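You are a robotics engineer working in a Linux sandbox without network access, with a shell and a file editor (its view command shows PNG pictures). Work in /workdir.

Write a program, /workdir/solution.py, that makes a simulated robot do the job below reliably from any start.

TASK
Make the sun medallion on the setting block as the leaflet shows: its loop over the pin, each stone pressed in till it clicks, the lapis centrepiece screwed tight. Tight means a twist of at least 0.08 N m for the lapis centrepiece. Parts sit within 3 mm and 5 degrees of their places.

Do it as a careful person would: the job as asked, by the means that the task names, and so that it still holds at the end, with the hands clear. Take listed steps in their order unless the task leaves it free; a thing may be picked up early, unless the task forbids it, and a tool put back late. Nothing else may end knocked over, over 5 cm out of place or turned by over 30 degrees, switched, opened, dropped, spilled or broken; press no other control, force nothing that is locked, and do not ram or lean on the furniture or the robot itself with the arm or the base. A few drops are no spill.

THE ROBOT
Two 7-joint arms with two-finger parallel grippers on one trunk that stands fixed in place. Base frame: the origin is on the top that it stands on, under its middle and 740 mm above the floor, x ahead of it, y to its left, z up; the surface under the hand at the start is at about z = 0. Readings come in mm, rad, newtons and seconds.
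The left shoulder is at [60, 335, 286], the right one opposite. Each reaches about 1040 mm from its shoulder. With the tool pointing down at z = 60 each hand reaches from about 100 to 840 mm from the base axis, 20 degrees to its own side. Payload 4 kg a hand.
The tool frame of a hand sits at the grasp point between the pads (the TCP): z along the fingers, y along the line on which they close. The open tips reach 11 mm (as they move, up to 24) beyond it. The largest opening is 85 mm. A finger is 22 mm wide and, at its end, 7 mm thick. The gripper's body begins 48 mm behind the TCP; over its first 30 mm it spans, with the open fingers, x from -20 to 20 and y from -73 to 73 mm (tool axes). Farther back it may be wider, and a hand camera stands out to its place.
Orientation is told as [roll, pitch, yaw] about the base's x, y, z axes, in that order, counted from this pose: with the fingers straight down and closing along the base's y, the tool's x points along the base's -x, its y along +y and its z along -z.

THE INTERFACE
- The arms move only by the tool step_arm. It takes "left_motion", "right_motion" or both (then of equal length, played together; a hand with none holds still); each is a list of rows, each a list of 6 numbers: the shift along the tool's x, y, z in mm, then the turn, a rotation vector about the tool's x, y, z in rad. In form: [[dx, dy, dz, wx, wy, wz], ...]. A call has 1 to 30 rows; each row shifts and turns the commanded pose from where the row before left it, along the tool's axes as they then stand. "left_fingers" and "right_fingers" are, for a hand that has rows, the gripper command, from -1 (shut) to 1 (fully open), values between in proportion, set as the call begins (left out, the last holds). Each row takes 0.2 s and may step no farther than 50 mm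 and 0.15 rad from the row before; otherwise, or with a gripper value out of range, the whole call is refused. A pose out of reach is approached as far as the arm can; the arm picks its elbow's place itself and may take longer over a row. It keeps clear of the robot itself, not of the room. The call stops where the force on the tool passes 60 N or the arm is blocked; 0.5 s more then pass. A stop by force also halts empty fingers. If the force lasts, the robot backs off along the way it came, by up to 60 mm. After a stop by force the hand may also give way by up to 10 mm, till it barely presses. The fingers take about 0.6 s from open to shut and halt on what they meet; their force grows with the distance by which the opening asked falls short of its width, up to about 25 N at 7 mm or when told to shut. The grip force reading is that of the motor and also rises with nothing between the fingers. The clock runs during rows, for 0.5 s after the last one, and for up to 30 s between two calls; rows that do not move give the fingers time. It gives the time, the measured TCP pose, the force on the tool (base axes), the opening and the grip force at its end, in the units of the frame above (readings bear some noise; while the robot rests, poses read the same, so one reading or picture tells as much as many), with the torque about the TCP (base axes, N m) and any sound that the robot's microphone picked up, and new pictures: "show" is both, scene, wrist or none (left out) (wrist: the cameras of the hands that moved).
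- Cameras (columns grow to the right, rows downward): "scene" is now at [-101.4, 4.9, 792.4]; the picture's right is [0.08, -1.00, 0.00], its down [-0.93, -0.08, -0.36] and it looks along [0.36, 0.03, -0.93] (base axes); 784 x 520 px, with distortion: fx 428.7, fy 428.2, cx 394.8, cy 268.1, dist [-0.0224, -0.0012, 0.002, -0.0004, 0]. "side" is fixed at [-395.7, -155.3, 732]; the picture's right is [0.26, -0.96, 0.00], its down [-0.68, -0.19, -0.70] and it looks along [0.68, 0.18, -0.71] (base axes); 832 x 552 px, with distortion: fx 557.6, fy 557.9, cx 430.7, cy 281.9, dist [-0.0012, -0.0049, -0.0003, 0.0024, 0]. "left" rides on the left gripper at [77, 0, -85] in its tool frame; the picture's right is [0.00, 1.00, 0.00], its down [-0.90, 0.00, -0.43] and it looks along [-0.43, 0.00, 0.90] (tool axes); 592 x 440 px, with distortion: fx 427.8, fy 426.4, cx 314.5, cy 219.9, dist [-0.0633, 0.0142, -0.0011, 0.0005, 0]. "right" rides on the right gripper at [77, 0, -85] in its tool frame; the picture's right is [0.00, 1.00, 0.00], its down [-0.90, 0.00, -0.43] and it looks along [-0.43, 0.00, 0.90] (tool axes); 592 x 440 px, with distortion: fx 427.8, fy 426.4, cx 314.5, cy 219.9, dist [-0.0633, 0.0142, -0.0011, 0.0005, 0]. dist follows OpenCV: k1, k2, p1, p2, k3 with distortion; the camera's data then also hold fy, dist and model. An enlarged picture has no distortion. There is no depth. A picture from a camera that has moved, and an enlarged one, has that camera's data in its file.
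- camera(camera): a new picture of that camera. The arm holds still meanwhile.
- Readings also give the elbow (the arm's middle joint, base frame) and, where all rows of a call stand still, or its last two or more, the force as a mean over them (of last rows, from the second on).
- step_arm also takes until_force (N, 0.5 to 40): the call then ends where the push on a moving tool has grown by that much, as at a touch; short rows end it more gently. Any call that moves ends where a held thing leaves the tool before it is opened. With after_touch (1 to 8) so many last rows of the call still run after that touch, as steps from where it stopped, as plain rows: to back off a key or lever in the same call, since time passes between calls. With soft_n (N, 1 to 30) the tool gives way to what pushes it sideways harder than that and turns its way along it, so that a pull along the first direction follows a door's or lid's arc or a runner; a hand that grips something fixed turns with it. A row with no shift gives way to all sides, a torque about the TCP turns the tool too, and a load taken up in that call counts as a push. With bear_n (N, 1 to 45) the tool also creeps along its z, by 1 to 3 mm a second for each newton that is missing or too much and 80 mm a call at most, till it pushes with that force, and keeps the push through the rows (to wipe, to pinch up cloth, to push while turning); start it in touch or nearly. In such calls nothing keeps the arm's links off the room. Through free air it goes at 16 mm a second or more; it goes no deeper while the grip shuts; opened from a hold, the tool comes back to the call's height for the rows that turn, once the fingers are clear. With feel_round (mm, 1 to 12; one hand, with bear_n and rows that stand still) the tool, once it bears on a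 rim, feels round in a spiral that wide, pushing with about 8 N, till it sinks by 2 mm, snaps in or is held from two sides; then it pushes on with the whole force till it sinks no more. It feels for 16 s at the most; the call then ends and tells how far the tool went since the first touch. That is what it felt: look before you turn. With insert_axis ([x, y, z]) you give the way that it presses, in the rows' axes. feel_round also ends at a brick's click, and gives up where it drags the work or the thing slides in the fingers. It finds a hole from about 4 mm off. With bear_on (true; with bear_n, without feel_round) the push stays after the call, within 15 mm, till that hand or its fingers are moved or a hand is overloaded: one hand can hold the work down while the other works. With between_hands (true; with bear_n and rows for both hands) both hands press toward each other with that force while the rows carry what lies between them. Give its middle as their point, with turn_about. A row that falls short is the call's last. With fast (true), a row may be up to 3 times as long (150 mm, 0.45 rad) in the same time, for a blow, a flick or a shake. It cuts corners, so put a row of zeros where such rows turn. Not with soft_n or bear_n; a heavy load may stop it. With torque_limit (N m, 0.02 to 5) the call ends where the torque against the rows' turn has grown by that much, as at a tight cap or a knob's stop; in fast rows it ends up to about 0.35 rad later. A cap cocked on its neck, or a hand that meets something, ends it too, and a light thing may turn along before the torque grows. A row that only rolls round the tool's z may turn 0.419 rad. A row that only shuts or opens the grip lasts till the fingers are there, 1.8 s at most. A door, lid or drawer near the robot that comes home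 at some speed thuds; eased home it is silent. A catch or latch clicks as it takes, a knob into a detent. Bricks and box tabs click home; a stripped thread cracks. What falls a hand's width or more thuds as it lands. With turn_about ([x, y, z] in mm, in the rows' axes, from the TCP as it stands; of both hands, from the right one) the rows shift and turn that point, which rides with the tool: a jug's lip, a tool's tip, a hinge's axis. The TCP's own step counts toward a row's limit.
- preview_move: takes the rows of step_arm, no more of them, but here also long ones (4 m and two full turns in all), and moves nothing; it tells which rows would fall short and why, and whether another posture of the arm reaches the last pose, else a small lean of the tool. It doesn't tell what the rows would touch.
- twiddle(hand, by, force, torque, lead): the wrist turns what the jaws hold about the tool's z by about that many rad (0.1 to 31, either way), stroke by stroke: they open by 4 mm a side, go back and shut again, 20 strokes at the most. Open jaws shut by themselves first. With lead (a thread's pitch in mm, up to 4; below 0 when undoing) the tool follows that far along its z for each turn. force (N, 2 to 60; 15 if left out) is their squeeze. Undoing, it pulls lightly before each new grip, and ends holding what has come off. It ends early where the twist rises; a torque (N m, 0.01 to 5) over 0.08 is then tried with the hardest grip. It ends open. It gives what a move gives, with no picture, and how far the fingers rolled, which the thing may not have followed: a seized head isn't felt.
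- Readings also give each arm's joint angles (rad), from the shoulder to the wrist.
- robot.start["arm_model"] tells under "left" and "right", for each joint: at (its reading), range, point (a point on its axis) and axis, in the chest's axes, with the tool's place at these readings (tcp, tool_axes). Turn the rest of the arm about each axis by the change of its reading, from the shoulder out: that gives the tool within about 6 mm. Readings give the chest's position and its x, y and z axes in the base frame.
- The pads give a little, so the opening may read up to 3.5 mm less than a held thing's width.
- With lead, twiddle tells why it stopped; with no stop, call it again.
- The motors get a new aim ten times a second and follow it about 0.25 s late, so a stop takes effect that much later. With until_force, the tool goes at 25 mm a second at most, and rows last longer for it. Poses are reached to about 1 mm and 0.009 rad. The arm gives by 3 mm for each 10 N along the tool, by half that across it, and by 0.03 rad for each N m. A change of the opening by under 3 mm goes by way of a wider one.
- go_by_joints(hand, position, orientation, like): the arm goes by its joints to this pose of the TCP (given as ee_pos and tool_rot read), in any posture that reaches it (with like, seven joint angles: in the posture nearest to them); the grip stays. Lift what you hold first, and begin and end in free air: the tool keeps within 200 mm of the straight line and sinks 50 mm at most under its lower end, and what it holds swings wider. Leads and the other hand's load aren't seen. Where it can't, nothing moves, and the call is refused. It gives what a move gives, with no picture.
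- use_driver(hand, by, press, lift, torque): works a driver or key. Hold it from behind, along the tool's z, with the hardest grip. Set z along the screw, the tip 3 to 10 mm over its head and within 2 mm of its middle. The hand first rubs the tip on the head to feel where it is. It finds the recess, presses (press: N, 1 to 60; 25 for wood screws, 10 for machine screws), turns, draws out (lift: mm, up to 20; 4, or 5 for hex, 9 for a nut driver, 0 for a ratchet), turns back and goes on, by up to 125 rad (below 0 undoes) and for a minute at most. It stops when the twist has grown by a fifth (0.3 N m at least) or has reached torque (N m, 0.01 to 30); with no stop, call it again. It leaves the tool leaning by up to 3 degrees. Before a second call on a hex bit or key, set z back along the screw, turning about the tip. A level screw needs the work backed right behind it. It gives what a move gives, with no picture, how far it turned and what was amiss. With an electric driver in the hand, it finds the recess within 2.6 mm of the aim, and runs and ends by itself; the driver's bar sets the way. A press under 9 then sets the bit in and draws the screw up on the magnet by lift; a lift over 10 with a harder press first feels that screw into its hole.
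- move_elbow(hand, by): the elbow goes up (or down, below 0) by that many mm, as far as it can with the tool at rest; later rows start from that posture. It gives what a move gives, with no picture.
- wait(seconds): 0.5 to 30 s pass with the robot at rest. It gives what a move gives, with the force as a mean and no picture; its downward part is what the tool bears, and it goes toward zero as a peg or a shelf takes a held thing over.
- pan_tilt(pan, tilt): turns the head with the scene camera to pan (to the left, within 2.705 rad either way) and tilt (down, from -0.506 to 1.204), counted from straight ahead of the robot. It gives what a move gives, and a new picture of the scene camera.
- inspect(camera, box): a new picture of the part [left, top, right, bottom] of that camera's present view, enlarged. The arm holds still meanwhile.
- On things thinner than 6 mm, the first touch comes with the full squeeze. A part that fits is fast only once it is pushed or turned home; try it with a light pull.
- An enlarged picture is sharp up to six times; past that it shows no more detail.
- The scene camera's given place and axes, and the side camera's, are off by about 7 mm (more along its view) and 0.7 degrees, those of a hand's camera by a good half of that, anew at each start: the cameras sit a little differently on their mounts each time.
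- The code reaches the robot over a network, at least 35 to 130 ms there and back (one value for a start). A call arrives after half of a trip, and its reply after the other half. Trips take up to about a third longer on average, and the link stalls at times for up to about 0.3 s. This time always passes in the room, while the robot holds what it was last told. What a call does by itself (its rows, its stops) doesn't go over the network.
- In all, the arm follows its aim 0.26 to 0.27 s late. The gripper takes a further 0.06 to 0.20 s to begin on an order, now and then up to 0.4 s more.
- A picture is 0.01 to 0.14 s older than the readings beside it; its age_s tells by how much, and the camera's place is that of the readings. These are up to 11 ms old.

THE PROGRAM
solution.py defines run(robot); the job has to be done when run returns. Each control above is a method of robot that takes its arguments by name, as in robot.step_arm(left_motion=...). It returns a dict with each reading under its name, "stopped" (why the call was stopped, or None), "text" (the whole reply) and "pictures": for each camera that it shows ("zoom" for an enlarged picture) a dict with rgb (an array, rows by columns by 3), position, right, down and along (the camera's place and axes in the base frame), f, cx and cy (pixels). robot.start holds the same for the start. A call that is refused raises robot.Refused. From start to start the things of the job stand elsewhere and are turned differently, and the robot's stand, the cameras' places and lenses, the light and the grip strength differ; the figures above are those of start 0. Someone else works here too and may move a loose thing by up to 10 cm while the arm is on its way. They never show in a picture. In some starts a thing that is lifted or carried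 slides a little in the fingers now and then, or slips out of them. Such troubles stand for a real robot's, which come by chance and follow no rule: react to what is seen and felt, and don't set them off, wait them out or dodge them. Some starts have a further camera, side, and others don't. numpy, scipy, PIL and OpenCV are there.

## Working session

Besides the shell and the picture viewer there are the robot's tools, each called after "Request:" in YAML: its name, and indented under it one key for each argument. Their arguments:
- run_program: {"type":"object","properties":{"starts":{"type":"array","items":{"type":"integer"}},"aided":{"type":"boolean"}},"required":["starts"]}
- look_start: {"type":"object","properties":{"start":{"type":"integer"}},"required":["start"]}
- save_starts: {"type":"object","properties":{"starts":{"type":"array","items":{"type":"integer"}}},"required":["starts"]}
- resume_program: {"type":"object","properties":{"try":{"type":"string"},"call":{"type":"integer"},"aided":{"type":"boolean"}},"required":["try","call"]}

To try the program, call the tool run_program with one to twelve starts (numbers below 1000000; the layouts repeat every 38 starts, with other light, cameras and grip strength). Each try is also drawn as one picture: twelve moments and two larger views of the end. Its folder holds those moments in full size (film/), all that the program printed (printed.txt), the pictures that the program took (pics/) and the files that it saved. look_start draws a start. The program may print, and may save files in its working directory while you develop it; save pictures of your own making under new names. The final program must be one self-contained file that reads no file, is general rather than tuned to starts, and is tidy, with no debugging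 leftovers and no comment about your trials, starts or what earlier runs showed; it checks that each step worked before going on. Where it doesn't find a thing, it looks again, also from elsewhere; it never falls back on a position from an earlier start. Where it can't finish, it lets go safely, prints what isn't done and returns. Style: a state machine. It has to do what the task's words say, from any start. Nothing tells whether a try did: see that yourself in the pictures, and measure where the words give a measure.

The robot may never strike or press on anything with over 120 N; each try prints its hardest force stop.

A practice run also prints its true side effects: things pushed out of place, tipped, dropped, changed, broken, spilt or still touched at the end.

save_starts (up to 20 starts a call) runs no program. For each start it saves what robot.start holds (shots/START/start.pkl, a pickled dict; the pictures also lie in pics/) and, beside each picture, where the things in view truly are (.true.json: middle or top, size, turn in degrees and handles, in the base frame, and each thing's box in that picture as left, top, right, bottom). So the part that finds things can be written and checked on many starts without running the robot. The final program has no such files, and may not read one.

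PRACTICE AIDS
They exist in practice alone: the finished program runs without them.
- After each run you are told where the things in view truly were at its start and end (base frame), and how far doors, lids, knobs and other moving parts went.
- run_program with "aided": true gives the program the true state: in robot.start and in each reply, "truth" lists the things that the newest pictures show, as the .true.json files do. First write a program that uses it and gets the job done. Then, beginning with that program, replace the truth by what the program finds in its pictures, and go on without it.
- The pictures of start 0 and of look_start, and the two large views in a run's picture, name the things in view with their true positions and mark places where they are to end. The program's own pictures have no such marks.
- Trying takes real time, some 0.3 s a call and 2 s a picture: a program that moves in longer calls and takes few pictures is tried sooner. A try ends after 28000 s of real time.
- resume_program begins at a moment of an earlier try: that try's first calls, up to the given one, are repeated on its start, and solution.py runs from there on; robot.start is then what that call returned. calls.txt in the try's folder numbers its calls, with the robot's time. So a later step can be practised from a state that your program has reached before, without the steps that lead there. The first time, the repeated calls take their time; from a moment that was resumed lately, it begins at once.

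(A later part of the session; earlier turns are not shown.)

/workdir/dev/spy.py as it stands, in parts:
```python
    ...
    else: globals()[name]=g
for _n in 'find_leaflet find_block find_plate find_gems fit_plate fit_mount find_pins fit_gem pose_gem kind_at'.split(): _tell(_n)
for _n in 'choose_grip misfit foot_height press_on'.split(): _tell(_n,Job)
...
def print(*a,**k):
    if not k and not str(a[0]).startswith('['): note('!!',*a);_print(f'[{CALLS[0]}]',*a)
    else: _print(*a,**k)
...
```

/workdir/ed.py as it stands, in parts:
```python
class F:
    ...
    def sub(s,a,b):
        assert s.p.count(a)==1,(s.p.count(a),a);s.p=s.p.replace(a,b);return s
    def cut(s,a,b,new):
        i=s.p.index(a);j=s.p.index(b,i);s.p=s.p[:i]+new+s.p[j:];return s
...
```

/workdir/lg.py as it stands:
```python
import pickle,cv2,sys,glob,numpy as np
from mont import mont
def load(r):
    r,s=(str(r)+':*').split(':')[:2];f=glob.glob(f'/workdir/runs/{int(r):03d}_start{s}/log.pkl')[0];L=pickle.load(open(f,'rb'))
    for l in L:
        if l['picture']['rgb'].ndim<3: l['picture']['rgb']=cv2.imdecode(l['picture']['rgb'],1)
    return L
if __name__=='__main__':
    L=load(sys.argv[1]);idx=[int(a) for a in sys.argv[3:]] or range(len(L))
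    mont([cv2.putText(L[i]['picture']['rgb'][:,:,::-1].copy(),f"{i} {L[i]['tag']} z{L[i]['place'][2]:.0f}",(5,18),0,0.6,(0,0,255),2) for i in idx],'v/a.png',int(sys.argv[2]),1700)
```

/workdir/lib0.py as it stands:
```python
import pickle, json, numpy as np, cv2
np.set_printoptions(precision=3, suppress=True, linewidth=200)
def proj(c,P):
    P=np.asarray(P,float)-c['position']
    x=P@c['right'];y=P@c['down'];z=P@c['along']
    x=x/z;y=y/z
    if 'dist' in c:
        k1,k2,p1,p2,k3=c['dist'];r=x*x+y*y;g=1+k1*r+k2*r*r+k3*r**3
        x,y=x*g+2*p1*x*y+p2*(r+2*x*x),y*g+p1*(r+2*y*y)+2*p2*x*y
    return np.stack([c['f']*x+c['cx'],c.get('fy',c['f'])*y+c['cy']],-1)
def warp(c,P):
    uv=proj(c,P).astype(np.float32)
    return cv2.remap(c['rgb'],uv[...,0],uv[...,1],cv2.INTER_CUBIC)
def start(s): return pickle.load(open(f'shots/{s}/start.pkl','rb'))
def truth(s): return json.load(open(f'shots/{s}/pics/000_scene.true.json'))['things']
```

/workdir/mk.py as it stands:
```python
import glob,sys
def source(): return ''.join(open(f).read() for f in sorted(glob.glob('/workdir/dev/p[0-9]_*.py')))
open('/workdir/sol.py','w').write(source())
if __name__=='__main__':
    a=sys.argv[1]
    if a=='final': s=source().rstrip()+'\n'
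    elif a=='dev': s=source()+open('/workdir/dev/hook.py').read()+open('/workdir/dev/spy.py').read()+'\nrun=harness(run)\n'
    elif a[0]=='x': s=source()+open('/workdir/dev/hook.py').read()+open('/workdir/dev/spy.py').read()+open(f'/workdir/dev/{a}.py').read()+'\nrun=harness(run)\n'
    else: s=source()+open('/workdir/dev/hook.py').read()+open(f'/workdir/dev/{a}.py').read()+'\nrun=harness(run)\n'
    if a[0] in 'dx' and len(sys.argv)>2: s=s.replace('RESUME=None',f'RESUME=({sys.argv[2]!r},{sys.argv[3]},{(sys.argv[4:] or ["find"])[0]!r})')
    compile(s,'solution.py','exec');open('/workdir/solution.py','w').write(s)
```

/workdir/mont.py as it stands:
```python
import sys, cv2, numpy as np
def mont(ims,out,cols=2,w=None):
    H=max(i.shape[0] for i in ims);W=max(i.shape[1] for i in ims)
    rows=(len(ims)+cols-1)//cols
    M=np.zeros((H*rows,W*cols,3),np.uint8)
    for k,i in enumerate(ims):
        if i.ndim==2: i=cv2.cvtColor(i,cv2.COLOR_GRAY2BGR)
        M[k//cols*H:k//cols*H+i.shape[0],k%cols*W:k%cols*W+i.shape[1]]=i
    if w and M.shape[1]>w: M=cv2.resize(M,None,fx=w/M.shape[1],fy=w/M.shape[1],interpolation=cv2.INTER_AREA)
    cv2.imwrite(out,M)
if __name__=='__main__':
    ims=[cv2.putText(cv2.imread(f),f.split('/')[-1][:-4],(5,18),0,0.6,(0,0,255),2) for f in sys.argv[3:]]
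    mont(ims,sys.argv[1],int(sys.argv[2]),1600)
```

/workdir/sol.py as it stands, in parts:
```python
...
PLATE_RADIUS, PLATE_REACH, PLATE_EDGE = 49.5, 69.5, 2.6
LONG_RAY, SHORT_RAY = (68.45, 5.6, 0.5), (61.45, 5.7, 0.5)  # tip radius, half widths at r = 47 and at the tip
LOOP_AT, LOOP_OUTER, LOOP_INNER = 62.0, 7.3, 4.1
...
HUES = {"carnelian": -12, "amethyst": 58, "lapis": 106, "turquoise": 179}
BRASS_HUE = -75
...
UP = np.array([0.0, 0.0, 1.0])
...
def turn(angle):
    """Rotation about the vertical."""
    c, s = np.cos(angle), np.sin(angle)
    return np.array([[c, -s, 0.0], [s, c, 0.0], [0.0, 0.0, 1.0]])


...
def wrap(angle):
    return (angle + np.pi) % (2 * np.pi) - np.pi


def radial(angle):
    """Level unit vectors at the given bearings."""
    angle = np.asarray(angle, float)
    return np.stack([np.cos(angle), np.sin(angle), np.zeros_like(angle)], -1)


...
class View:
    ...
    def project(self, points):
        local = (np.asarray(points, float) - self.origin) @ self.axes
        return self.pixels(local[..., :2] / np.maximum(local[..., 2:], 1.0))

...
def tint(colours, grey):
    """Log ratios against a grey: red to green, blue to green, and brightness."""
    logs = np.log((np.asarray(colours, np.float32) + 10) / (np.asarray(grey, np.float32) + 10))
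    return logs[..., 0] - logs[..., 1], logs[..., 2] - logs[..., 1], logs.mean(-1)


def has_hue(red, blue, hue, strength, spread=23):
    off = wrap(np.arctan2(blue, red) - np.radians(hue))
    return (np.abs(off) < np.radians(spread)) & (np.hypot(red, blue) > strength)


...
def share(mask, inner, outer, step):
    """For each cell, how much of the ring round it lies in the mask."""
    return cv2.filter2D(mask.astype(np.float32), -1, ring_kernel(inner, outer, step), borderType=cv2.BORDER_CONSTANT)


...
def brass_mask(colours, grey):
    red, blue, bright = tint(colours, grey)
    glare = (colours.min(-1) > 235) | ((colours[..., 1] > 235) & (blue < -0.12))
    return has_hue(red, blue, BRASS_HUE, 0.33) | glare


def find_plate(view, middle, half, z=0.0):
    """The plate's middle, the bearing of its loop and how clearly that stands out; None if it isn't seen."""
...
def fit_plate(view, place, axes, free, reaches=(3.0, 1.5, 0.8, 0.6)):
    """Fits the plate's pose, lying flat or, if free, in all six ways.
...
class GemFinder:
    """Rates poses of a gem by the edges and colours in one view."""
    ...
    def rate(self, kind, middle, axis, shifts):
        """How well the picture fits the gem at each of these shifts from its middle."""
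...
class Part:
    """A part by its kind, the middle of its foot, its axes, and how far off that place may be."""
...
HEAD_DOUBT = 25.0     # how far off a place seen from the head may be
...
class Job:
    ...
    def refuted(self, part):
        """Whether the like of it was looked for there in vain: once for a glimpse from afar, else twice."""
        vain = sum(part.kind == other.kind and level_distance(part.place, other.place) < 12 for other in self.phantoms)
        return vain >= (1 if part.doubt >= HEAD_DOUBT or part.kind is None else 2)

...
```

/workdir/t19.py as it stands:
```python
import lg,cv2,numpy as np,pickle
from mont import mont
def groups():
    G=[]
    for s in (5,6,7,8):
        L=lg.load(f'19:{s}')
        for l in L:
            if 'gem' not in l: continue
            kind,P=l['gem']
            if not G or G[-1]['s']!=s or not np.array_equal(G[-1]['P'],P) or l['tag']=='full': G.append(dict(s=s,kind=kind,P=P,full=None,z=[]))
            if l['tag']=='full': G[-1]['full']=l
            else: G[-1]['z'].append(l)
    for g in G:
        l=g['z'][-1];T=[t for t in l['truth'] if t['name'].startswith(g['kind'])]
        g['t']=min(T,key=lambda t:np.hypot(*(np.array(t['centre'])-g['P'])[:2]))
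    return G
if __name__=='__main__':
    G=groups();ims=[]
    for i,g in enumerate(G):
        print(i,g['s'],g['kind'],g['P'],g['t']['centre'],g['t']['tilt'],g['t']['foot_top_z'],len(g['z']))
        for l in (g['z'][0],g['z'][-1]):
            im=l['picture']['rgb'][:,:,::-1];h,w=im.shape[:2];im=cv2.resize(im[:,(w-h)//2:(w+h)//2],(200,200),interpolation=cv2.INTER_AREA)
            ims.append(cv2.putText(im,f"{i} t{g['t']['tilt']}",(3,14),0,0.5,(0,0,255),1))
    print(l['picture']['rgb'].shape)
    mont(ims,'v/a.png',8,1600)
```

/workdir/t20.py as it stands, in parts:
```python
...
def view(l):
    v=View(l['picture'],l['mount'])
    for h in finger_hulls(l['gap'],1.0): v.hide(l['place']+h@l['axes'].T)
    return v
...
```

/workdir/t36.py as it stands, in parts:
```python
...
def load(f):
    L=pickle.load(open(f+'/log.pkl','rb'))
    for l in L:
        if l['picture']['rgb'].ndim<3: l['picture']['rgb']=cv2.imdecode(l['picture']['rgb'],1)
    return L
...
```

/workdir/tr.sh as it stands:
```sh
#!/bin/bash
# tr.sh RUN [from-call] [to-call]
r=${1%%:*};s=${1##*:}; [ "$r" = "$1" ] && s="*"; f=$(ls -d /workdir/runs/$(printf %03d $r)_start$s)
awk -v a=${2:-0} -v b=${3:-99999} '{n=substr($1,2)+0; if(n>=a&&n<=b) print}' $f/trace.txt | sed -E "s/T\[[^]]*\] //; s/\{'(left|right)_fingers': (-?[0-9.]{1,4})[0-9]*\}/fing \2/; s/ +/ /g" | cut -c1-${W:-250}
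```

```bash
cd /workdir && cat ed.py && python3 - <<'E'
from ed import F
with F('p2') as f:
    f.sub('''    glare = (colours.min(-1) > 235) | ((colours[..., 1] > 235) & (blue < -0.12))
    return has_hue(red, blue, BRASS_HUE, 0.33) | glare
''','''    glare = (colours.min(-1) > 235) | ((colours[..., 1] > 235) & (blue < -0.12)) | (bright > 0.36)
    return has_hue(red, blue, BRASS_HUE, 0.33), glare
''')
    f.sub('''    """The plate's middle, the bearing of its loop and how clearly that stands out; None if it isn't seen."""''',
          '''    """The plate's middle and the bearing of its loop, which may be mistaken for a long ray; None if it isn't seen."""''')
    f.sub('''    grey = view.grey
    brass = brass_mask(colours, grey) & seen
    tinted = brass & (colours.min(-1) <= 235)
    score = (share(brass, 0, 48, step) - 3 * share(seen & ~brass, 0, 46, step) * 0.5
''','''    tinted, glare = brass_mask(colours, view.grey) & seen
    brass = tinted | glare
    score = (share(brass, 0, 48, step) - 1.5 * share(seen & ~brass, 0, 46, step)
''')
    f.sub('brass_mask(colours, grey) - 0.5','np.any(brass_mask(colours, view.grey), 0) - 0.5')
    f.sub('''                        for s in shifts]) / (x.size / 4)
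''','''                        for s in shifts])
''')
    f.sub('''    rival = matches[shift][np.abs(wrap(bearings - bearings[degree])) > 0.25].max()
''','')
    f.sub(", wrap(bearings[degree]), matches.max() - rival",", wrap(bearings[degree])")
    f.sub('''def brass_mask(colours, grey):
''','''def brass_mask(colours, grey):
    """Where the colours are those of brass, and where they are those of glare."""
''')
with F('p3') as f:
    f.sub('''def fit_mount(views''','''def find_loop(view, place, axes):
    """Tells the plate's loop from its long rays by their edges; gives the plate's axes and how clearly they differ."""
    finder, ring = EdgeFinder(view, place, 0.25), radial(np.linspace(-2.3, 2.3, 24))
    tip, foot, end = LONG_RAY
    loop = [[LOOP_AT, 0, 0] + radius * ring for radius in (LOOP_OUTER, LOOP_INNER)]
    ray = [np.linspace([54, side * (0.68 * foot + 0.32 * end), 0], [tip, side * end, 0], 24) for side in (-1, 1)]

    def evidence(curves, turned):
        pixels, normals = edges_along([view.project(place + (curve + PLATE_EDGE * UP) @ turned.T) for curve in curves])
        return finder.edge_fit(pixels[None], normals).mean()

    turns = [turn(step * np.pi / 4) @ axes for step in range(8)]
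    scores = [evidence(loop, turned) - evidence(ray, turned) for turned in turns]
    return turns[np.argmax(scores)], np.diff(np.sort(scores))[-1]


def measure_plate(view, place, bearing):
    """The pose of a plate that lies flat near there, or None if its outline or its loop isn't clear."""
    place, axes, _ = fit_plate(view, place, turn(bearing), False)
    axes, clearness = find_loop(view, place, axes)
    place, axes, fit = fit_plate(view, place, axes, False)
    return (place, axes) if fit > 0.5 and clearness > 0.2 else None


def fit_mount(views''')
    f.sub('''def settle(residuals, guess):''','''def edges_along(curves):
    """The pixels of these curves, and their normals."""
    along = np.concatenate([np.gradient(curve, axis=0) for curve in curves])
    return np.concatenate(curves), along[:, ::-1] * [1, -1] / np.linalg.norm(along, axis=1)[:, None]


class EdgeFinder:
    """Rates how well curves follow the edges in one view, which is blurred by so many mm near a point."""

    def __init__(self, view, near, blur):
        self.view = view
        sigma = max(1.0, blur * view.focal[0] / np.linalg.norm(near - view.origin))
        self.smooth = cv2.GaussianBlur(view.rgb.astype(np.float32), (0, 0), sigma)
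        self.seen = cv2.erode(view.clear, np.ones((5, 5), np.uint8)) > 0
        logs = np.log(self.smooth + 25) * sigma
        self.slopes = [np.float32(np.gradient(logs, axis=axis) * self.seen[..., None]) for axis in (1, 0)]

    @staticmethod
    def read(image, pixels):
        pixels = np.float32(pixels)
        return cv2.remap(image, pixels[..., 0], pixels[..., 1], cv2.INTER_LINEAR)

    def edge_fit(self, pixels, normals):
        """For rows of pixels: up to 1 where an edge has that normal, down to -1 where one crosses it."""
        right, down = [self.read(slope, pixels) for slope in self.slopes]
        x, y = np.float32(normals.T[..., None])
        across, along = [np.sqrt((part * part).sum(-1)) for part in (right * x + down * y, down * x - right * y)]
        return (across - along) / (across + along + 0.03)


def settle(residuals, guess):''')
    f.sub('''        along = np.concatenate([np.gradient(curve, axis=0) for curve in curves])
        self.edges, self.normals = np.concatenate(curves), along[:, ::-1] * [1, -1] / np.linalg.norm(along, axis=1)[:, None]
''','''        self.edges, self.normals = edges_along(curves)
''')
    f.cut('class GemFinder:','    def rate(self','''class GemFinder(EdgeFinder):
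    """Rates poses of a gem by the edges and colours in one view."""

    def __init__(self, view, near, blur):
        super().__init__(view, near, blur)
        red, blue, _ = tint(self.smooth, view.grey)
        self.tints = {kind: np.float32(has_hue(red, blue, hue, 0.24) & self.seen) for kind, hue in HUES.items()}
        self.tinted = sum(self.tints.values())

''')
    f.cut('        right, down = [self.read(slope, shape.edges + moves)','        return (edges - 0.2)','''        edges = self.edge_fit(shape.edges + moves, shape.normals)
''')
E
cat > t37.py <<'E'
import mk,pickle
from sol import *
from t20 import view
from lib0 import truth
np.set_printoptions(precision=2,suppress=True,linewidth=200)
for f,i,l,p,b,m in pickle.load(open('/tmp/platepics.pkl','rb')):
    v=view(l);s=int(f.split('start')[1]);T=truth(s)[0];tb=np.radians(T['yaw']+90)
    r=find_plate(v,p,130)
    if r is None: print(f,i,'NONE');continue
    pl,ax,fit=fit_plate(v,r[0],turn(r[1]+np.pi/2),False);ax,c=find_loop(v,pl,ax);pl,ax,fit=fit_plate(v,pl,ax,False)
    print(f[5:],i,f'old {m:.3f} rough {np.degrees(wrap(r[1]-tb)):.0f} clear {c:.2f} fit {fit:.2f} err {np.degrees(wrap(np.arctan2(ax[1,0],ax[0,0])-tb)):.1f}',(pl-T['centre'])[:2])
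E
python3 t37.py
```

```text
class F:
    def __init__(s,n):
        import glob
        s.f=glob.glob(f'/workdir/dev/{n}*.py')[0];s.p=open(s.f).read()
    def sub(s,a,b):
        assert s.p.count(a)==1,(s.p.count(a),a);s.p=s.p.replace(a,b);return s
    def cut(s,a,b,new):
        i=s.p.index(a);j=s.p.index(b,i);s.p=s.p[:i]+new+s.p[j:];return s
    def __enter__(s): return s
    def __exit__(s,e,*a):
        if e is None: open(s.f,'w').write(s.p)
023_start0 10 old 0.033 rough 0 clear 0.87 fit 1.00 err 0.2 [ 0.15 -0.52]
023_start17 11 old 0.026 rough 0 clear 0.58 fit 0.90 err -0.0 [ 0.08 -0.16]
023_start17 12 old 0.018 rough 0 clear 1.01 fit 0.81 err -0.0 [ 0.09 -0.22]
023_start21 10 old 0.032 rough 0 clear 0.95 fit 0.97 err 0.2 [0.58 1.03]
023_start24 10 old 0.044 rough 1 clear 1.49 fit 0.94 err 0.4 [-0.14 -0.06]
023_start25 10 old 0.035 rough 0 clear 0.93 fit 0.98 err 0.3 [ 0.15 -0.01]
023_start35 10 old 0.024 rough 1 clear 0.83 fit 0.73 err 0.5 [-0.29  0.1 ]
023_start6 10 old 0.018 rough 0 clear 0.95 fit 0.80 err -0.2 [0.24 0.74]
023_start6 11 old 0.012 rough 0 clear 1.31 fit 0.87 err -0.1 [0.4  0.56]
023_start6 12 old 0.022 rough 0 clear 1.14 fit 0.72 err -0.2 [-0.22  0.74]
023_start6 13 old 0.024 rough 0 clear 1.27 fit 0.84 err -0.2 [0.26 0.52]
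023_start8 10 old 0.018 rough 0 clear 0.89 fit 0.98 err -0.4 [ 0.48 -0.89]
024_start0 10 old 0.035 rough 0 clear 0.85 fit 0.99 err 0.0 [ 0.16 -0.36]
024_start11 10 old 0.017 rough 1 clear 0.92 fit 0.96 err 0.5 [-0.26 -0.14]
024_start12 10 old 0.016 rough 0 clear 0.93 fit 0.79 err -0.0 [0.43 0.05]
024_start13 10 old 0.032 rough 0 clear 1.01 fit 0.96 err -0.1 [0.37 0.39]
024_start14 10 old 0.020 rough 1 clear 0.83 fit 0.88 err 0.5 [-0.44 -0.03]
024_start15 10 old 0.019 rough 0 clear 0.73 fit 0.99 err 0.2 [-0.36 -0.47]
024_start16 13 old 0.022 rough 0 clear 0.93 fit 0.99 err 0.5 [-0.01 -0.42]
024_start16 15 old 0.023 rough 7 clear 0.54 fit 0.97 err 6.4 [15.4  76.19]
024_start16 16 old 0.027 rough 6 clear 0.90 fit 0.99 err 6.4 [15.91 76.5 ]
024_start25 10 old 0.030 rough 0 clear 0.87 fit 0.99 err 0.1 [-0.05 -0.57]
024_start5 10 old 0.033 rough -0 clear 1.11 fit 0.95 err -0.3 [-0.1  -0.67]
024_start7 10 old 0.023 rough 0 clear 1.00 fit 0.90 err 0.1 [ 0.53 -0.82]
024_start8 10 old 0.018 rough 0 clear 0.89 fit 0.94 err -0.4 [ 0.37 -0.84]
024_start9 10 old 0.012 rough 0 clear 0.89 fit 0.95 err -0.1 [ 0.1  -0.19]
024_start9 11 old 0.016 rough 0 clear 1.17 fit 0.95 err -0.1 [ 0.03 -0.04]
024_start9 12 old 0.002 rough 0 clear 0.90 fit 0.94 err -0.1 [-0.1  -0.01]
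024_start9 13 old 0.032 rough 0 clear 1.09 fit 0.99 err -0.1 [-0.03  0.28]
024_start9 14 old 0.019 rough 0 clear 0.91 fit 0.99 err -0.1 [-0.17  0.27]
025_start0 10 old 0.026 rough 0 clear 0.73 fit 0.94 err 0.4 [0.07 0.6 ]
025_start14 10 old 0.020 rough 0 clear 0.79 fit 0.74 err 0.3 [-0.53  0.16]
025_start16 10 old 0.019 rough 0 clear 0.92 fit 1.00 err 0.3 [ 0.35 -0.15]
025_start18 10 old 0.027 rough -0 clear 0.98 fit 1.00 err -0.4 [-0.08  0.17]
025_start22 10 old 0.028 rough 0 clear 0.98 fit 0.91 err 0.4 [0.02 0.03]
025_start23 10 old 0.023 rough -0 clear 0.94 fit 0.90 err -0.4 [ 0.53 -1.31]
025_start26 10 old 0.021 rough 0 clear 0.79 fit 0.99 err 0.0 [-0.48  0.49]
025_start28 10 old 0.028 rough 0 clear 0.93 fit 0.98 err 0.1 [-0.05 -0.66]
025_start29 10 old 0.027 rough 0 clear 0.92 fit 0.79 err -0.0 [-0.19 -0.2 ]
025_start29 12 old 0.029 rough 0 clear 0.37 fit 0.96 err -0.4 [ 0.08 -0.56]
025_start29 13 old 0.020 rough 0 clear 0.89 fit 0.93 err -0.3 [ 0.33 -0.21]
025_start30 10 old 0.031 rough 0 clear 0.75 fit 0.79 err 0.2 [ 0.34 -0.1 ]
025_start31 10 old 0.007 rough 0 clear 1.05 fit 0.83 err -0.0 [ 0.2  -0.49]
025_start31 11 old 0.006 rough 0 clear 1.29 fit 0.94 err 0.1 [0.06 0.01]
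025_start31 12 old 0.004 rough 0 clear 0.83 fit 0.90 err 0.0 [ 0.33 -0.52]
025_start31 13 old 0.004 rough 0 clear 1.21 fit 0.92 err 0.1 [ 0.19 -0.27]
025_start31 14 old 0.019 rough 0 clear 0.90 fit 0.97 err 0.1 [ 0.34 -0.72]
025_start31 15 old 0.024 rough 0 clear 0.82 fit 0.88 err 0.1 [ 0.45 -0.01]
025_start31 17 old 0.035 rough 0 clear 1.37 fit 0.91 err 0.1 [ 0.5 -0.3]
025_start31 18 old 0.036 rough 0 clear 1.31 fit 0.89 err 0.1 [ 0.62 -0.74]
025_start32 10 old 0.016 rough 0 clear 0.46 fit 0.98 err -0.1 [0.64 0.  ]
```

```bash
cd /workdir && python3 - <<'E'
from ed import F
with F('p6') as f:
    f.cut('        place, bearing, margin = found','    def look_round','''        plate = next((part for part in self.room.loose if part.kind == "plate"), None)
        if plate is None:
            plate = Part("plate", found[0], doubt)
            self.room.loose.append(plate)
        pose = measure_plate(view, *found) if doubt < HEAD_DOUBT else None
        plate.place, plate.axes = pose or (found[0], turn(found[1]))
        plate.doubt = 1.0 if pose else max(doubt, 10.0)

''')
    f.sub("room.loose = [part for part in room.loose if not self.refuted(part)]","room.loose = [part for part in room.loose if part.kind == \"plate\" or not self.refuted(part)]")
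E
sed -i "s/'find_leaflet find_block find_plate/'find_leaflet find_block find_plate find_loop/" dev/spy.py
W=250 ./tr.sh 25:30 85 200 | grep -v 'step_' | cut -c1-260
```

```text
[85] go_by r t162.9 p[433.1, 155.4, 109.6] r[0.0, 0.002, -1.569] F[-0.5, -0.2, 0.0] g22.4/0.1 q7 0.642 
[86] pic 23 look_round
[86] > find_gems ((lapis [341.85 116.36 0. ]))
[86] == peer_at ('howlite', 67.5) [435.87 165.11 0. ]
[87] go_by r t164.5 p[435.9, 179.7, 158.7] r[0.0, 0.0, -1.569] F[-0.4, -0.9, 0.4] g22.4/0.1 q7 0.625 
[88] pic 24 look_round
[88] > find_gems ((lapis [341.91 116.54 0. ]) (howlite [432.5 149.27 0. ]))
[88] == peer_at ('howlite', 67.5) [515.78 144.74 0. ]
[89] go_by r t166.2 p[516.1, 159.3, 158.7] r[-0.001, 0.002, -1.569] F[-0.4, 0.1, 0.1] g22.4/0.0 q7 0.742 
[90] pic 25 look_round
[90] > find_gems ((lapis [341.2 116.83 0. ]) (howlite [432.3 148.35 0. ]))
[90] == peer_at ('howlite', 67.5) [515.87 164.74 0. ]
[91] go_by r t167.5 p[515.8, 179.6, 158.5] r[-0.001, 0.0, -1.569] F[0.1, -0.1, -1.0] g22.4/0.1 q7 0.724 
[92] pic 26 look_round
[92] > find_gems ((lapis [341.15 116.53 0. ]) (howlite [432.3 147.94 0. ]))
[92] == peer_at ('howlite', 67.5) [515.68 124.74 0. ]
[93] go_by r t169.2 p[516.3, 139.5, 159.4] r[0.0, 0.002, -1.569] F[-0.1, 0.0, 0.4] g22.4/0.1 q7 0.759 
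[94] pic 27 look_round
[94] > find_gems ((lapis [341.52 117.39 0. ]) (howlite [432.69 148.88 0. ]))
[94] == approach ('howlite', 67.5)
[94] > choose_grip right [229.16 218.18 29.38] [ 0. 0. -90.] gap 27.0
[95] go_by r t171.6 p[228.5, 218.5, 109.5] r[0.002, 0.002, -1.569] F[0.5, -0.1, -1.1] g22.4/0.1 q7 0.284 
[96] pic 28 look_round
[96] > find_gems ()
[96] == peer_at ('howlite', 67.5) [236.16 226.06 0. ]
[97] go_by r t173.1 p[236.1, 240.4, 158.1] r[-0.001, 0.0, -1.569] F[0.3, -0.3, 0.2] g22.4/0.1 q7 0.288 
[98] pic 29 look_round
[98] > find_gems ()
[98] == peer_at ('howlite', 67.5) [215.88 166.15 0. ]
[99] go_by r t174.8 p[215.4, 180.8, 158.6] r[0.0, 0.002, -1.569] F[-0.4, 0.5, 0.1] g22.4/0.0 q7 0.311 
[100] pic 30 look_round
[100] > find_gems ((lapis [345.68 115.85 0. ]))
[100] == peer_at ('howlite', 67.5) [236.63 326.06 0. ]
[101] go_by l t177.6 p[106.6, 450.8, 440.0] r[0.0, 0.004, -0.071] F[0.1, 0.0, -0.1] g85.5/0.1 q7 -1.976 
[102] go_by r t180.7 p[229.5, 338.7, 158.5] r[-0.004, -0.002, -1.052] F[0.7, 0.2, 0.5] g22.4/0.1 q7 0.756 
[103] pic 31 look_round
[103] > find_gems ((None [337.56 134.97 0. ]))
[103] == peer_at ('howlite', 67.5) [255.69 125.96 0. ]
[104] go_by r t184.2 p[262.9, 138.6, 158.8] r[-0.002, 0.005, -2.096] F[-0.9, -0.1, 0.2] g22.4/0.1 q7 -0.119 
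[105] pic 32 look_round
[105] > find_gems ((lapis [343.86 116.95 0. ]))
[105] == approach ('howlite', 67.5)
[105] > choose_grip right [ 343.57 -236.04 29.38] [ 0. 0. -120.] gap 27.0
[106] go_by r t187.8 p[343.9, -236.0, 109.8] r[0.0, 0.0, -2.094] F[-0.3, -0.2, 0.4] g22.4/0.1 q7 0.721 
[107] pic 33 look_round
[107] > find_gems ((turquoise [ 470.01 -210.41 0. ]) (howlite [ 338.57 -238.19 0. ]))
[107] > choose_grip right [ 338.57 -238.19 29.38] [ 0. 0. -120.] gap 27.0
[107] == grasp ('howlite', 67.5)
[109] pic 34 examine
[109] > pose_gem ([ 339.15 -237.32 7.5 ] [0. 0. 1.] 0.719 howlite)
[112] == carry_gem ('howlite', 67.5)
[113] go_by r t200.9 p[448.5, 99.6, 108.7] r[-0.002, -0.002, -0.52] F[0.6, 0.3, 0.1] g15.9/36.7 q7 1.791 
[113] == press_stone ('howlite', 67.5)
[115] pic 35 misfit
[115] > fit_plate ([435.65 65.63 46. ] [0. 0. 0.04] 0.747)
[115] > fit_gem ([449.96 99.13 66.1 ] 0.462)
[115] > misfit [-0.4 0.14 0. ]
[117] > foot_height 2.80
[119] == look_from_head ('howlite', -67.5) True
[120] go_by r t213.1 p[185.6, -297.4, 439.7] r[0.002, -0.002, -1.001] F[0.3, -0.2, 0.5] g22.2/0.0 q7 1.766 
[121] pic 36 head
[121] > find_leaflet [526.13 47.11 0. ] -0.6
[121] > find_gems ((amethyst [ 497.83 -168.39 0. ]) (amethyst [ 453.53 -125.94 0. ]) (lapis [348.2 120.42 0. ]) (turquoise [ 476.26 -207.5 0. ]) (turquoise [475.32 -54.42 0. ]) (howlite [439.39 152.11 0. ]))
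[122] pic 37 head
[122] > find_gems ((lapis [347.4 119.89 0. ]) (turquoise [474.28 -55.15 0. ]) (howlite [438.02 151.84 0. ]))
[123] pic 38 head
[123] > find_gems ((howlite [-227.21 263.89 0. ]) (howlite [-96.93 342.49 0. ]) (None [-59.77 121.29 0. ]) (None [-56.35 158.16 0. ]) (None [-60.52 211.28 0. ]) (None [-56.87 402. 0. ]))
[124] pic 39 head
[124] > find_gems ((amethyst [ 496.43 -168.99 0. ]) (amethyst [ 452.18 -126.27 0. ]) (turquoise [ 475.02 -208.32 0. ]) (turquoise [474.41 -55.15 0. ]))
[125] pic 40 head
[125] > find_gems ((howlite [ 287.79 -536.12 0. ]) (None [ -65.22 -510.05 0. ]))
[125] == peer_at ('howlite', -67.5) [515.4 64.74 0. ]
[126] go_by r t223.0 p[522.4, 77.9, 158.3] r[0.0, -0.005, -2.089] F[-0.1, 0.0, -0.4] g22.2/0.0 q7 0.323 
[127] pic 41 look_round
[127] > find_gems ((lapis [340.95 118.2 0. ]) (turquoise [469.49 -54.27 0. ]) (howlite [431.8 149.85 0. ]))
[127] == peer_at ('howlite', -67.5) [475.02 -15.07 0. ]
[128] go_by r t226.8 p[489.6, -15.1, 158.3] r[-0.002, 0.0, -3.14] F[0.1, -0.1, 0.2] g22.2/0.0 q7 -0.623 
[129] pic 42 look_round
[129] > find_gems ((amethyst [ 495.9 -170.17 0. ]) (amethyst [ 451.37 -127.41 0. ]) (turquoise [473.28 -55.89 0. ]))
[129] == peer_at ('howlite', -67.5) [515.21 24.74 0. ]
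[130] go_by r t232.5 p[515.4, 10.1, 158.8] r[-0.002, 0.0, 1.569] F[-1.1, 0.2, -0.6] g22.2/0.1 q7 -2.199 
[131] pic 43 look_round
[131] > find_gems ((lapis [335.9 124.89 0. ]) (turquoise [473.66 -55.71 0. ]))
[131] == peer_at ('howlite', -67.5) [515.49 84.74 0. ]
[132] go_by r t234.8 p[522.3, 72.4, 158.9] r[0.004, 0.002, 2.096] F[0.3, 0.5, 0.7] g22.2/0.0 q7 -1.761 
[133] pic 44 look_round
[133] > find_gems ((turquoise [472.93 -55.07 0. ]))
[133] == peer_at ('howlite', -67.5) [515.31 44.74 0. ]
[134] go_by r t236.2 p[522.8, 31.9, 159.0] r[0.002, 0.0, 2.095] F[-0.2, 0.2, 0.0] g22.2/0.0 q7 -1.709 
[135] pic 45 look_round
[135] > find_gems ((turquoise [473.26 -55.73 0. ]))
[135] == peer_at ('howlite', -67.5) [515.78 144.74 0. ]
[136] go_by r t239.1 p[515.3, 129.8, 158.1] r[0.002, 0.002, 1.574] F[-0.4, -0.5, -0.8] g22.2/0.0 q7 -2.342 
[137] pic 46 look_round
[137] > find_gems ()
[137] == peer_at ('howlite', -67.5) [515.87 164.74 0. ]
[138] go_by r t240.3 p[515.9, 149.9, 158.7] r[0.002, 0.003, 1.574] F[-0.4, 0.3, 0.2] g22.2/0.1 q7 -2.363 
[139] pic 47 look_round
[139] > find_gems ((howlite [432.53 152.94 0. ]))
[139] == peer_at ('howlite', -67.5) [514.93 -35.26 0. ]
[140] go_by r t243.1 p[514.6, -50.5, 158.5] r[0.0, 0.0, 1.574] F[0.4, -0.7, 0.5] g22.2/0.1 q7 -2.093 
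[141] pic 48 look_round
[141] > find_gems ((amethyst [ 451.54 -126.92 0. ]) (turquoise [473.44 -55.52 0. ]))
[141] == peer_at ('howlite', -67.5) [515.97 184.74 0. ]
[142] go_by r t246.2 p[516.1, 169.8, 158.3] r[0.002, 0.003, 1.576] F[-0.8, -0.2, -0.2] g22.2/0.2 q7 -2.381 
[143] pic 49 look_round
[143] > find_gems ((howlite [432.24 151.65 0. ]) (None [499.13 107.16 0. ]))
[143] == peer_at ('howlite', -67.5) [514.83 -55.26 0. ]
[144] go_by r t249.4 p[514.9, -70.0, 158.9] r[-0.002, -0.002, 1.567] F[0.0, 1.2, 0.6] g22.2/0.0 q7 -2.098 
[145] pic 50 look_round
[145] > find_gems ((amethyst [ 451.71 -127.42 0. ]) (turquoise [473.53 -56.03 0. ]))
[145] == peer_at ('howlite', -67.5) [514.74 -75.26 0. ]
[146] go_by r t250.5 p[514.3, -89.9, 159.3] r[0.0, -0.002, 1.567] F[0.3, 0.0, -0.1] g22.2/0.0 q7 -2.061 
[147] pic 51 look_round
[147] > find_gems ((amethyst [ 496.26 -170.15 0. ]) (amethyst [ 451.54 -127.42 0. ]) (turquoise [473.36 -55.9 0. ]))
[147] == peer_at ('howlite', -67.5) [515.68 124.74 0. ]
[148] go_by r t252.9 p[515.7, 110.5, 157.8] r[0.0, 0.002, 1.567] F[-0.5, 0.8, -0.1] g22.2/0.1 q7 -2.332 
[149] pic 52 look_round
[149] > find_gems ()
[149] == peer_at ('howlite', -67.5) [514.64 -95.26 0. ]
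[150] go_by r t255.4 p[514.7, -110.3, 158.4] r[0.0, -0.002, 1.567] F[1.0, -0.1, 0.7] g22.2/0.1 q7 -2.0 
[151] pic 53 look_round
[151] > find_gems ((amethyst [ 496.33 -169.76 0. ]) (amethyst [ 451.76 -127.21 0. ]) (turquoise [473.47 -55.84 0. ]))
[151] == peer_at ('howlite', -67.5) [516.25 244.73 0. ]
[152] go_by r t258.0 p[515.8, 162.2, 136.0] r[0.002, -0.447, 1.572] F[-0.1, 0.0, -0.7] g22.2/0.1 q7 -2.096 
[153] pic 54 look_round
[153] > find_gems ()
[153] == search_block ('howlite', -67.5)
[153] == approach ('howlite', -67.5)
[153] > choose_grip None
[153] == peer_at ('howlite', -67.5) [499.13 107.16 0. ]
[154] go_by r t264.1 p[514.5, 106.5, 158.3] r[-0.002, -0.002, 3.14] F[0.9, -0.8, -0.9] g22.2/0.0 q7 -0.763 
[155] pic 55 look_round
[155] > find_gems ((lapis [336.67 120.77 0. ]) (turquoise [472.79 -56.59 0. ]))
[155] > choose_grip None
[155] !! Setback: there is no room to grip the howlite
[155] == recover ('howlite', -67.5)
[155] == peer_at ('howlite', -67.5) [495.78 144.83 0. ]
[156] go_by r t266.8 p[510.3, 143.9, 158.6] r[0.0, -0.002, 3.14] F[-0.1, 0.7, 0.3] g22.2/0.0 q7 -0.806 
[157] pic 56 look_round
[157] > find_gems ((lapis [339.17 124.29 0. ]) (howlite [430.86 150.18 0. ]))
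[157] == peer_at ('howlite', -67.5) [515.68 124.74 0. ]
[158] go_by r t273.1 p[516.0, 139.7, 158.6] r[0.003, 0.0, -1.57] F[0.6, 0.8, -0.9] g22.2/0.1 q7 0.757 
[159] pic 57 look_round
[159] > find_gems ((lapis [341.31 117.24 0. ]) (howlite [432.59 148.92 0. ]))
[159] == peer_at ('howlite', -67.5) [515.59 104.74 0. ]
[160] go_by r t274.3 p[515.8, 118.8, 158.2] r[0.003, 0.0, -1.572] F[0.2, -0.9, 0.0] g22.2/0.1 q7 0.798 
[161] pic 58 look_round
[161] > find_gems ((lapis [341.18 117.16 0. ]) (howlite [432.34 148.9 0. ]))
[161] == peer_at ('howlite', -67.5) [515.49 84.74 0. ]
[162] go_by r t276.8 p[522.5, 97.3, 158.3] r[0.002, 0.0, -2.093] F[-0.5, 1.4, -0.7] g22.2/0.1 q7 0.311 
[163] pic 59 look_round
[163] > find_gems ((lapis [340.46 118.02 0. ]) (howlite [431.88 149.63 0. ]))
[163] == approach ('howlite', -67.5)
[163] > choose_grip right [375. 143.86 27.18] [ 0. -11.46 -82.5 ] gap 24.0
[164] go_by r t279.3 p[372.6, 160.0, 104.9] r[0.002, -0.199, -1.442] F[-0.5, -0.6, 0.5] g22.2/0.2 q7 0.611 
[165] pic 60 look_round
[165] > find_gems ((lapis [342.81 115.33 0. ]) (howlite [435.08 147.87 0. ]))
[165] == peer_at ('howlite', -67.5) [375.78 145.4 0. ]
[166] go_by r t280.7 p[375.7, 160.2, 158.5] r[0.004, -0.004, -1.567] F[0.2, 0.6, -0.9] g22.2/0.1 q7 0.571 
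[167] pic 61 look_round
[167] > find_gems ((lapis [343.07 116.71 0. ]) (howlite [434.81 150.08 0. ]))
[167] == peer_at ('howlite', -67.5) [355.5 85.49 0. ]
[168] go_by r t283.3 p[348.2, 98.1, 158.8] r[0.002, 0.001, -1.045] F[-0.4, 0.6, -0.1] g22.2/0.1 q7 1.117 
[169] pic 62 look_round
[169] > find_gems ((lapis [344.01 117.95 0. ]) (turquoise [469. -58.76 0. ]) (howlite [435.54 149.83 0. ]))
[169] == peer_at ('howlite', -67.5) [376.25 245.4 0. ]
[170] go_by r t286.2 p[364.1, 252.9, 158.1] r[-0.002, -0.005, -0.527] F[-0.8, -0.1, -0.3] g22.2/0.1 q7 1.51 
[171] pic 63 look_round
[171] > find_gems ((lapis [344.62 115.9 0. ]))
[171] == peer_at ('howlite', -67.5) [355.21 25.49 0. ]
[172] go_by r t289.5 p[343.0, 32.2, 158.7] r[-0.002, 0.003, -0.52] F[-0.3, -0.3, 0.3] g22.2/0.1 q7 1.702 
[173] pic 64 look_round
[173] > find_gems ((lapis [345.11 119.01 0. ]) (turquoise [473.78 -56.49 0. ]) (howlite [436.64 151.32 0. ]))
[173] == approach ('howlite', -67.5)
[173] > choose_grip right [334.56 140.17 25.48] [ 0. 0. -60.] gap 26.0
[174] go_by r t292.7 p[335.0, 140.0, 105.2] r[-0.001, -0.004, -1.044] F[-0.2, 0.4, -0.1] g22.2/0.1 q7 1.047 
[175] pic 65 look_round
[175] > find_gems ((lapis [344.58 116.42 0. ]) (howlite [436.73 148.16 0. ]))
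[175] == peer_at ('howlite', -67.5) [335.78 145.59 0. ]
[176] go_by r t294.1 p[328.6, 158.4, 158.4] r[-0.001, -0.002, -1.042] F[-0.5, 0.3, -0.4] g22.2/0.1 q7 1.037 
[177] pic 66 look_round
[177] > find_gems ((lapis [344.34 116.92 0. ]) (howlite [436.11 148.8 0. ]))
[177] == peer_at ('howlite', -67.5) [335.5 85.59 0. ]
[178] go_by r t296.8 p[322.9, 92.7, 159.2] r[0.003, -0.002, -0.527] F[0.2, -0.1, -1.2] g22.2/0.0 q7 1.611 
[179] pic 67 look_round
[179] > find_gems ((lapis [345.05 118.18 0. ]) (howlite [436.89 150.11 0. ]))
[179] == peer_at ('howlite', -67.5) [276.16 225.87 0. ]
[180] go_by r t298.9 p[261.4, 226.1, 158.4] r[-0.004, 0.002, -0.003] F[-0.4, 0.6, 0.4] g22.2/0.0 q7 1.918 
[181] pic 68 look_round
[181] > find_gems ((lapis [345.88 117.04 0. ]))
[181] == peer_at ('howlite', -67.5) [355.21 25.49 0. ]
[182] go_by r t301.2 p[342.6, 32.7, 158.9] r[0.001, -0.002, -0.522] F[-0.2, 0.6, 0.2] g22.2/0.1 q7 1.714 
[183] pic 69 look_round
[183] > find_gems ((lapis [344.91 119.03 0. ]) (turquoise [473.64 -56.33 0. ]) (howlite [436.26 151.33 0. ]))
[183] == approach ('howlite', -67.5)
[183] > choose_grip right [432.08 -24.32 27.18] [ 0. -11.46 90. ] gap 24.0
[184] go_by r t313.5 p[431.8, -39.7, 104.9] r[-0.004, -0.199, 1.569] F[-0.2, -0.1, 0.2] g22.2/0.0 q7 -1.993 
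[185] pic 70 look_round
[185] > find_gems ((turquoise [473.24 -55.89 0. ]))
[185] == peer_at ('howlite', -67.5) [435.02 -14.88 0. ]
[186] go_by r t315.5 p[435.1, -29.3, 158.3] r[0.002, 0.0, 1.569] F[-0.8, 0.4, -0.9] g22.2/0.1 q7 -2.225 
[187] pic 71 look_round
[187] > find_gems ((turquoise [473.46 -55.99 0. ]))
[187] == peer_at ('howlite', -67.5) [514.93 -35.26 0. ]
[188] go_by r t317.0 p[514.9, -49.9, 158.2] r[0.005, 0.0, 1.569] F[0.1, 0.7, -0.1] g22.2/0.0 q7 -2.093 
[189] pic 72 look_round
[189] > find_gems ((amethyst [ 451.8 -127.53 0. ]) (turquoise [473.68 -56.13 0. ]))
[189] == peer_at ('howlite', -67.5) [515.02 -15.26 0. ]
[190] go_by r t318.2 p[515.0, -29.8, 158.9] r[0.002, 0.0, 1.569] F[-0.2, 0.7, -0.1] g22.2/0.0 q7 -2.152 
[191] pic 73 look_round
[191] > find_gems ((turquoise [473.5 -55.73 0. ]))
[191] == peer_at ('howlite', -67.5) [515.12 4.74 0. ]
[192] go_by r t319.4 p[515.3, -9.5, 158.4] r[0.003, 0.001, 1.569] F[-0.4, 0.2, -0.3] g22.2/0.1 q7 -2.18 
[193] pic 74 look_round
[193] > find_gems ((turquoise [473.47 -55.65 0. ]))
[193] == peer_at ('howlite', -67.5) [435.02 -14.88 0. ]
[194] go_by r t321.6 p[434.4, -29.7, 158.7] r[0.002, 0.0, 1.569] F[0.1, 0.6, 0.1] g22.2/0.1 q7 -2.239 
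[195] pic 75 look_round
[195] > find_gems ((turquoise [473.56 -55.71 0. ]))
[195] == peer_at ('howlite', -67.5) [ 434.55 -114.88 0. ]
[196] go_by r t323.4 p[434.7, -129.7, 158.6] r[0.002, 0.0, 1.569] F[-0.1, 1.3, 0.0] g22.2/0.0 q7 -2.044 
[197] pic 76 look_round
[197] > find_gems ((amethyst [ 496.41 -170.26 0. ]) (amethyst [ 451.96 -127.5 0. ]) (turquoise [ 474.86 -209.44 0. ]))
[197] == peer_at ('howlite', -67.5) [355.78 145.49 0. ]
[198] go_by r t326.2 p[368.4, 138.6, 158.9] r[0.002, 0.0, 2.615] F[0.4, -0.1, 0.5] g22.2/0.1 q7 -1.511 
[199] pic 77 look_round
[199] > find_gems ((lapis [341.87 119.28 0. ]) (howlite [433.24 152.15 0. ]))
[199] == approach ('howlite', -67.5)
[199] > choose_grip right [433.24 158.15 29.38] [ 0. 0. -90.] gap 26.0
[200] go_by r t333.5 p[433.1, 158.0, 109.4] r[0.003, -0.002, -1.574] F[-1.1, -0.3, 0.3] g22.2/0.0 q7 0.632 
```

```bash
cd /workdir && W=250 ./tr.sh 25:30 70 86 | grep -v step_ | cut -c1-200; python3 lg.py 25:30 2 18 23 24 28
```

```text
[70] pic 19 examine
[70] > pose_gem ([215.42 -75.58 7.5 ] [0. 0. 1.] 1.06 carnelian)
[73] == carry_gem ('carnelian', -22.5)
[74] go_by r t150.0 p[470.3, 51.2, 108.6] r[0.003, 0.002, -1.963] F[-0.6, 0.0, -0.6] g15.3/37.0 q7 0.419 
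[74] == press_stone ('carnelian', -22.5)
[76] pic 20 misfit
[76] > fit_plate ([435.14 65.72 46. ] [0. 0. 0.01] 0.731)
[76] > fit_gem ([469.48 50.88 66. ] 0.794)
[76] > misfit [-0.71 0.91 0. ]
[78] > foot_height 2.80
[80] == approach ('howlite', 67.5)
[80] > choose_grip right [432.31 156.7 29.38] [ 0. 0. -90.] gap 26.0
[81] go_by r t159.7 p[431.4, 156.6, 109.2] r[0.0, 0.0, -1.567] F[0.2, -0.9, -0.4] g22.4/0.1 q7 0.644 
[82] pic 21 look_round
[82] > find_gems ((lapis [341.71 116.29 0. ]))
[82] == peer_at ('howlite', 67.5) [435.87 165.11 0. ]
[83] go_by r t161.2 p[435.6, 180.0, 158.3] r[0.0, 0.0, -1.569] F[0.6, 0.3, -0.1] g22.4/0.1 q7 0.627 
[84] pic 22 look_round
[84] > find_gems ((lapis [342.14 116.61 0. ]) (howlite [433.01 149.26 0. ]))
[84] == approach ('howlite', 67.5)
[84] > choose_grip right [433.01 155.26 29.38] [ 0. 0. -90.] gap 26.0
[85] go_by r t162.9 p[433.1, 155.4, 109.6] r[0.0, 0.002, -1.569] F[-0.5, -0.2, 0.0] g22.4/0.1 q7 0.642 
[86] pic 23 look_round
[86] > find_gems ((lapis [341.85 116.36 0. ]))
[86] == peer_at ('howlite', 67.5) [435.87 165.11 0. ]
```

View /workdir/v/a.png

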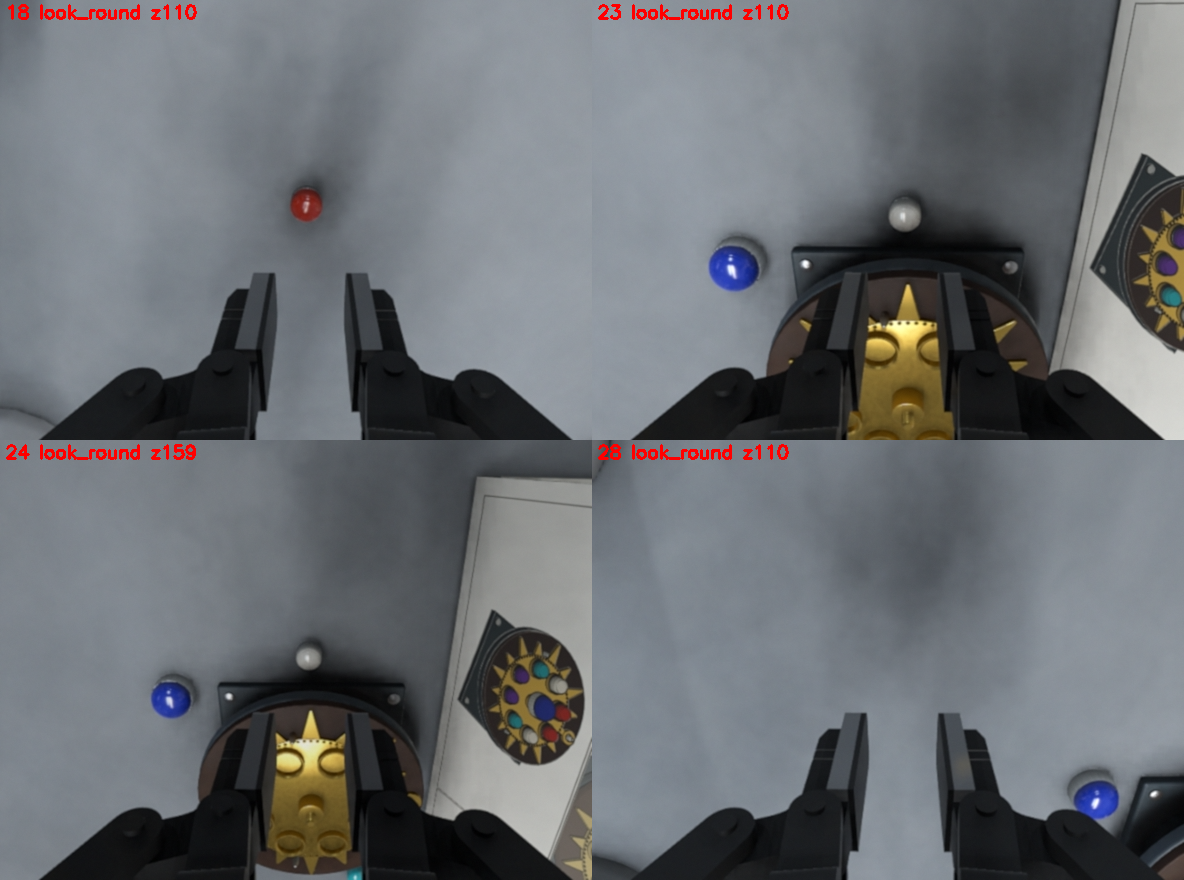

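```bash
cd /workdir && cat t30.py t34.py | head -70
```

```text
import mk,lg,pickle,glob,sys
from sol import *
from t20 import view
from mont import mont
def room_of(run,s,call=None):
    class U(pickle.Unpickler):
        def persistent_load(s,i): return None
    fs=sorted(glob.glob(f'runs/{run:03d}_start{s}/job*.pkl'),key=lambda f:int(f.split('job')[1][:-4]))
    J=U(open(fs[0],'rb')).load()['room'];room=Room();room.block=J['block'];room.block_turn=J['block_turn'];room.leaflet=Leaflet(J['leaflet']['foot'],J['leaflet']['facing']);return room
if __name__=='__main__':
  ims=[]
  for s,idx in((8,(24,25,70,71)),(25,(32,)),(0,(18,19))):
    L=lg.load(f'23:{s}');room=room_of(23,s)
    for i in idx:
        v=view(L[i]);room.hide_in(v);im=v.rgb[:,:,::-1].copy();im[v.clear==0,2]=220;ims.append(cv2.putText(cv2.resize(im,(440,330)),f'{s}.{i}',(3,20),0,0.7,(0,255,0),2))
  mont(ims,'v/a.png',4,1760)
import mk,pickle,sys,glob
import sol
from sol import *
from t11 import Fake
np.set_printoptions(precision=2,suppress=True,linewidth=200)
def _rich(o,memo):
    if isinstance(o,dict) and '__class' in o:
        if id(o) not in memo:
            x=memo[id(o)]=object.__new__(getattr(sol,o['__class']));x.__dict__.update({k:_rich(v,memo) for k,v in o.items() if k!='__class'})
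        return memo[id(o)]
    if isinstance(o,list): return [_rich(v,memo) for v in o]
    return o
def job_at(run,s,call):
    d=f'/workdir/runs/{run:03d}_start{s}';robot=Fake(pickle.load(open(d+'/first.pkl','rb')))
    class U(pickle.Unpickler):
        def persistent_load(s,i): return robot
    job=_rich(U(open(f'{d}/job{call}.pkl','rb')).load(),{});new=Job(robot)
    for o,n in [(job,new),(job.room,new.room)]+list(zip(job.hands,new.hands)):
        for k,v in n.__dict__.items(): o.__dict__.setdefault(k,v)
    return job
if __name__=='__main__':
    job=job_at(24,0,84)
    for p in job.room.loose: print(p.kind,p.place,p.doubt,p.sightings)
    job.steps.pop(0)
    p=[p for p in job.room.loose if p.kind=='howlite' and p.place[0]<0]
    for p in p:
        print(job.choose_grip(p))
```

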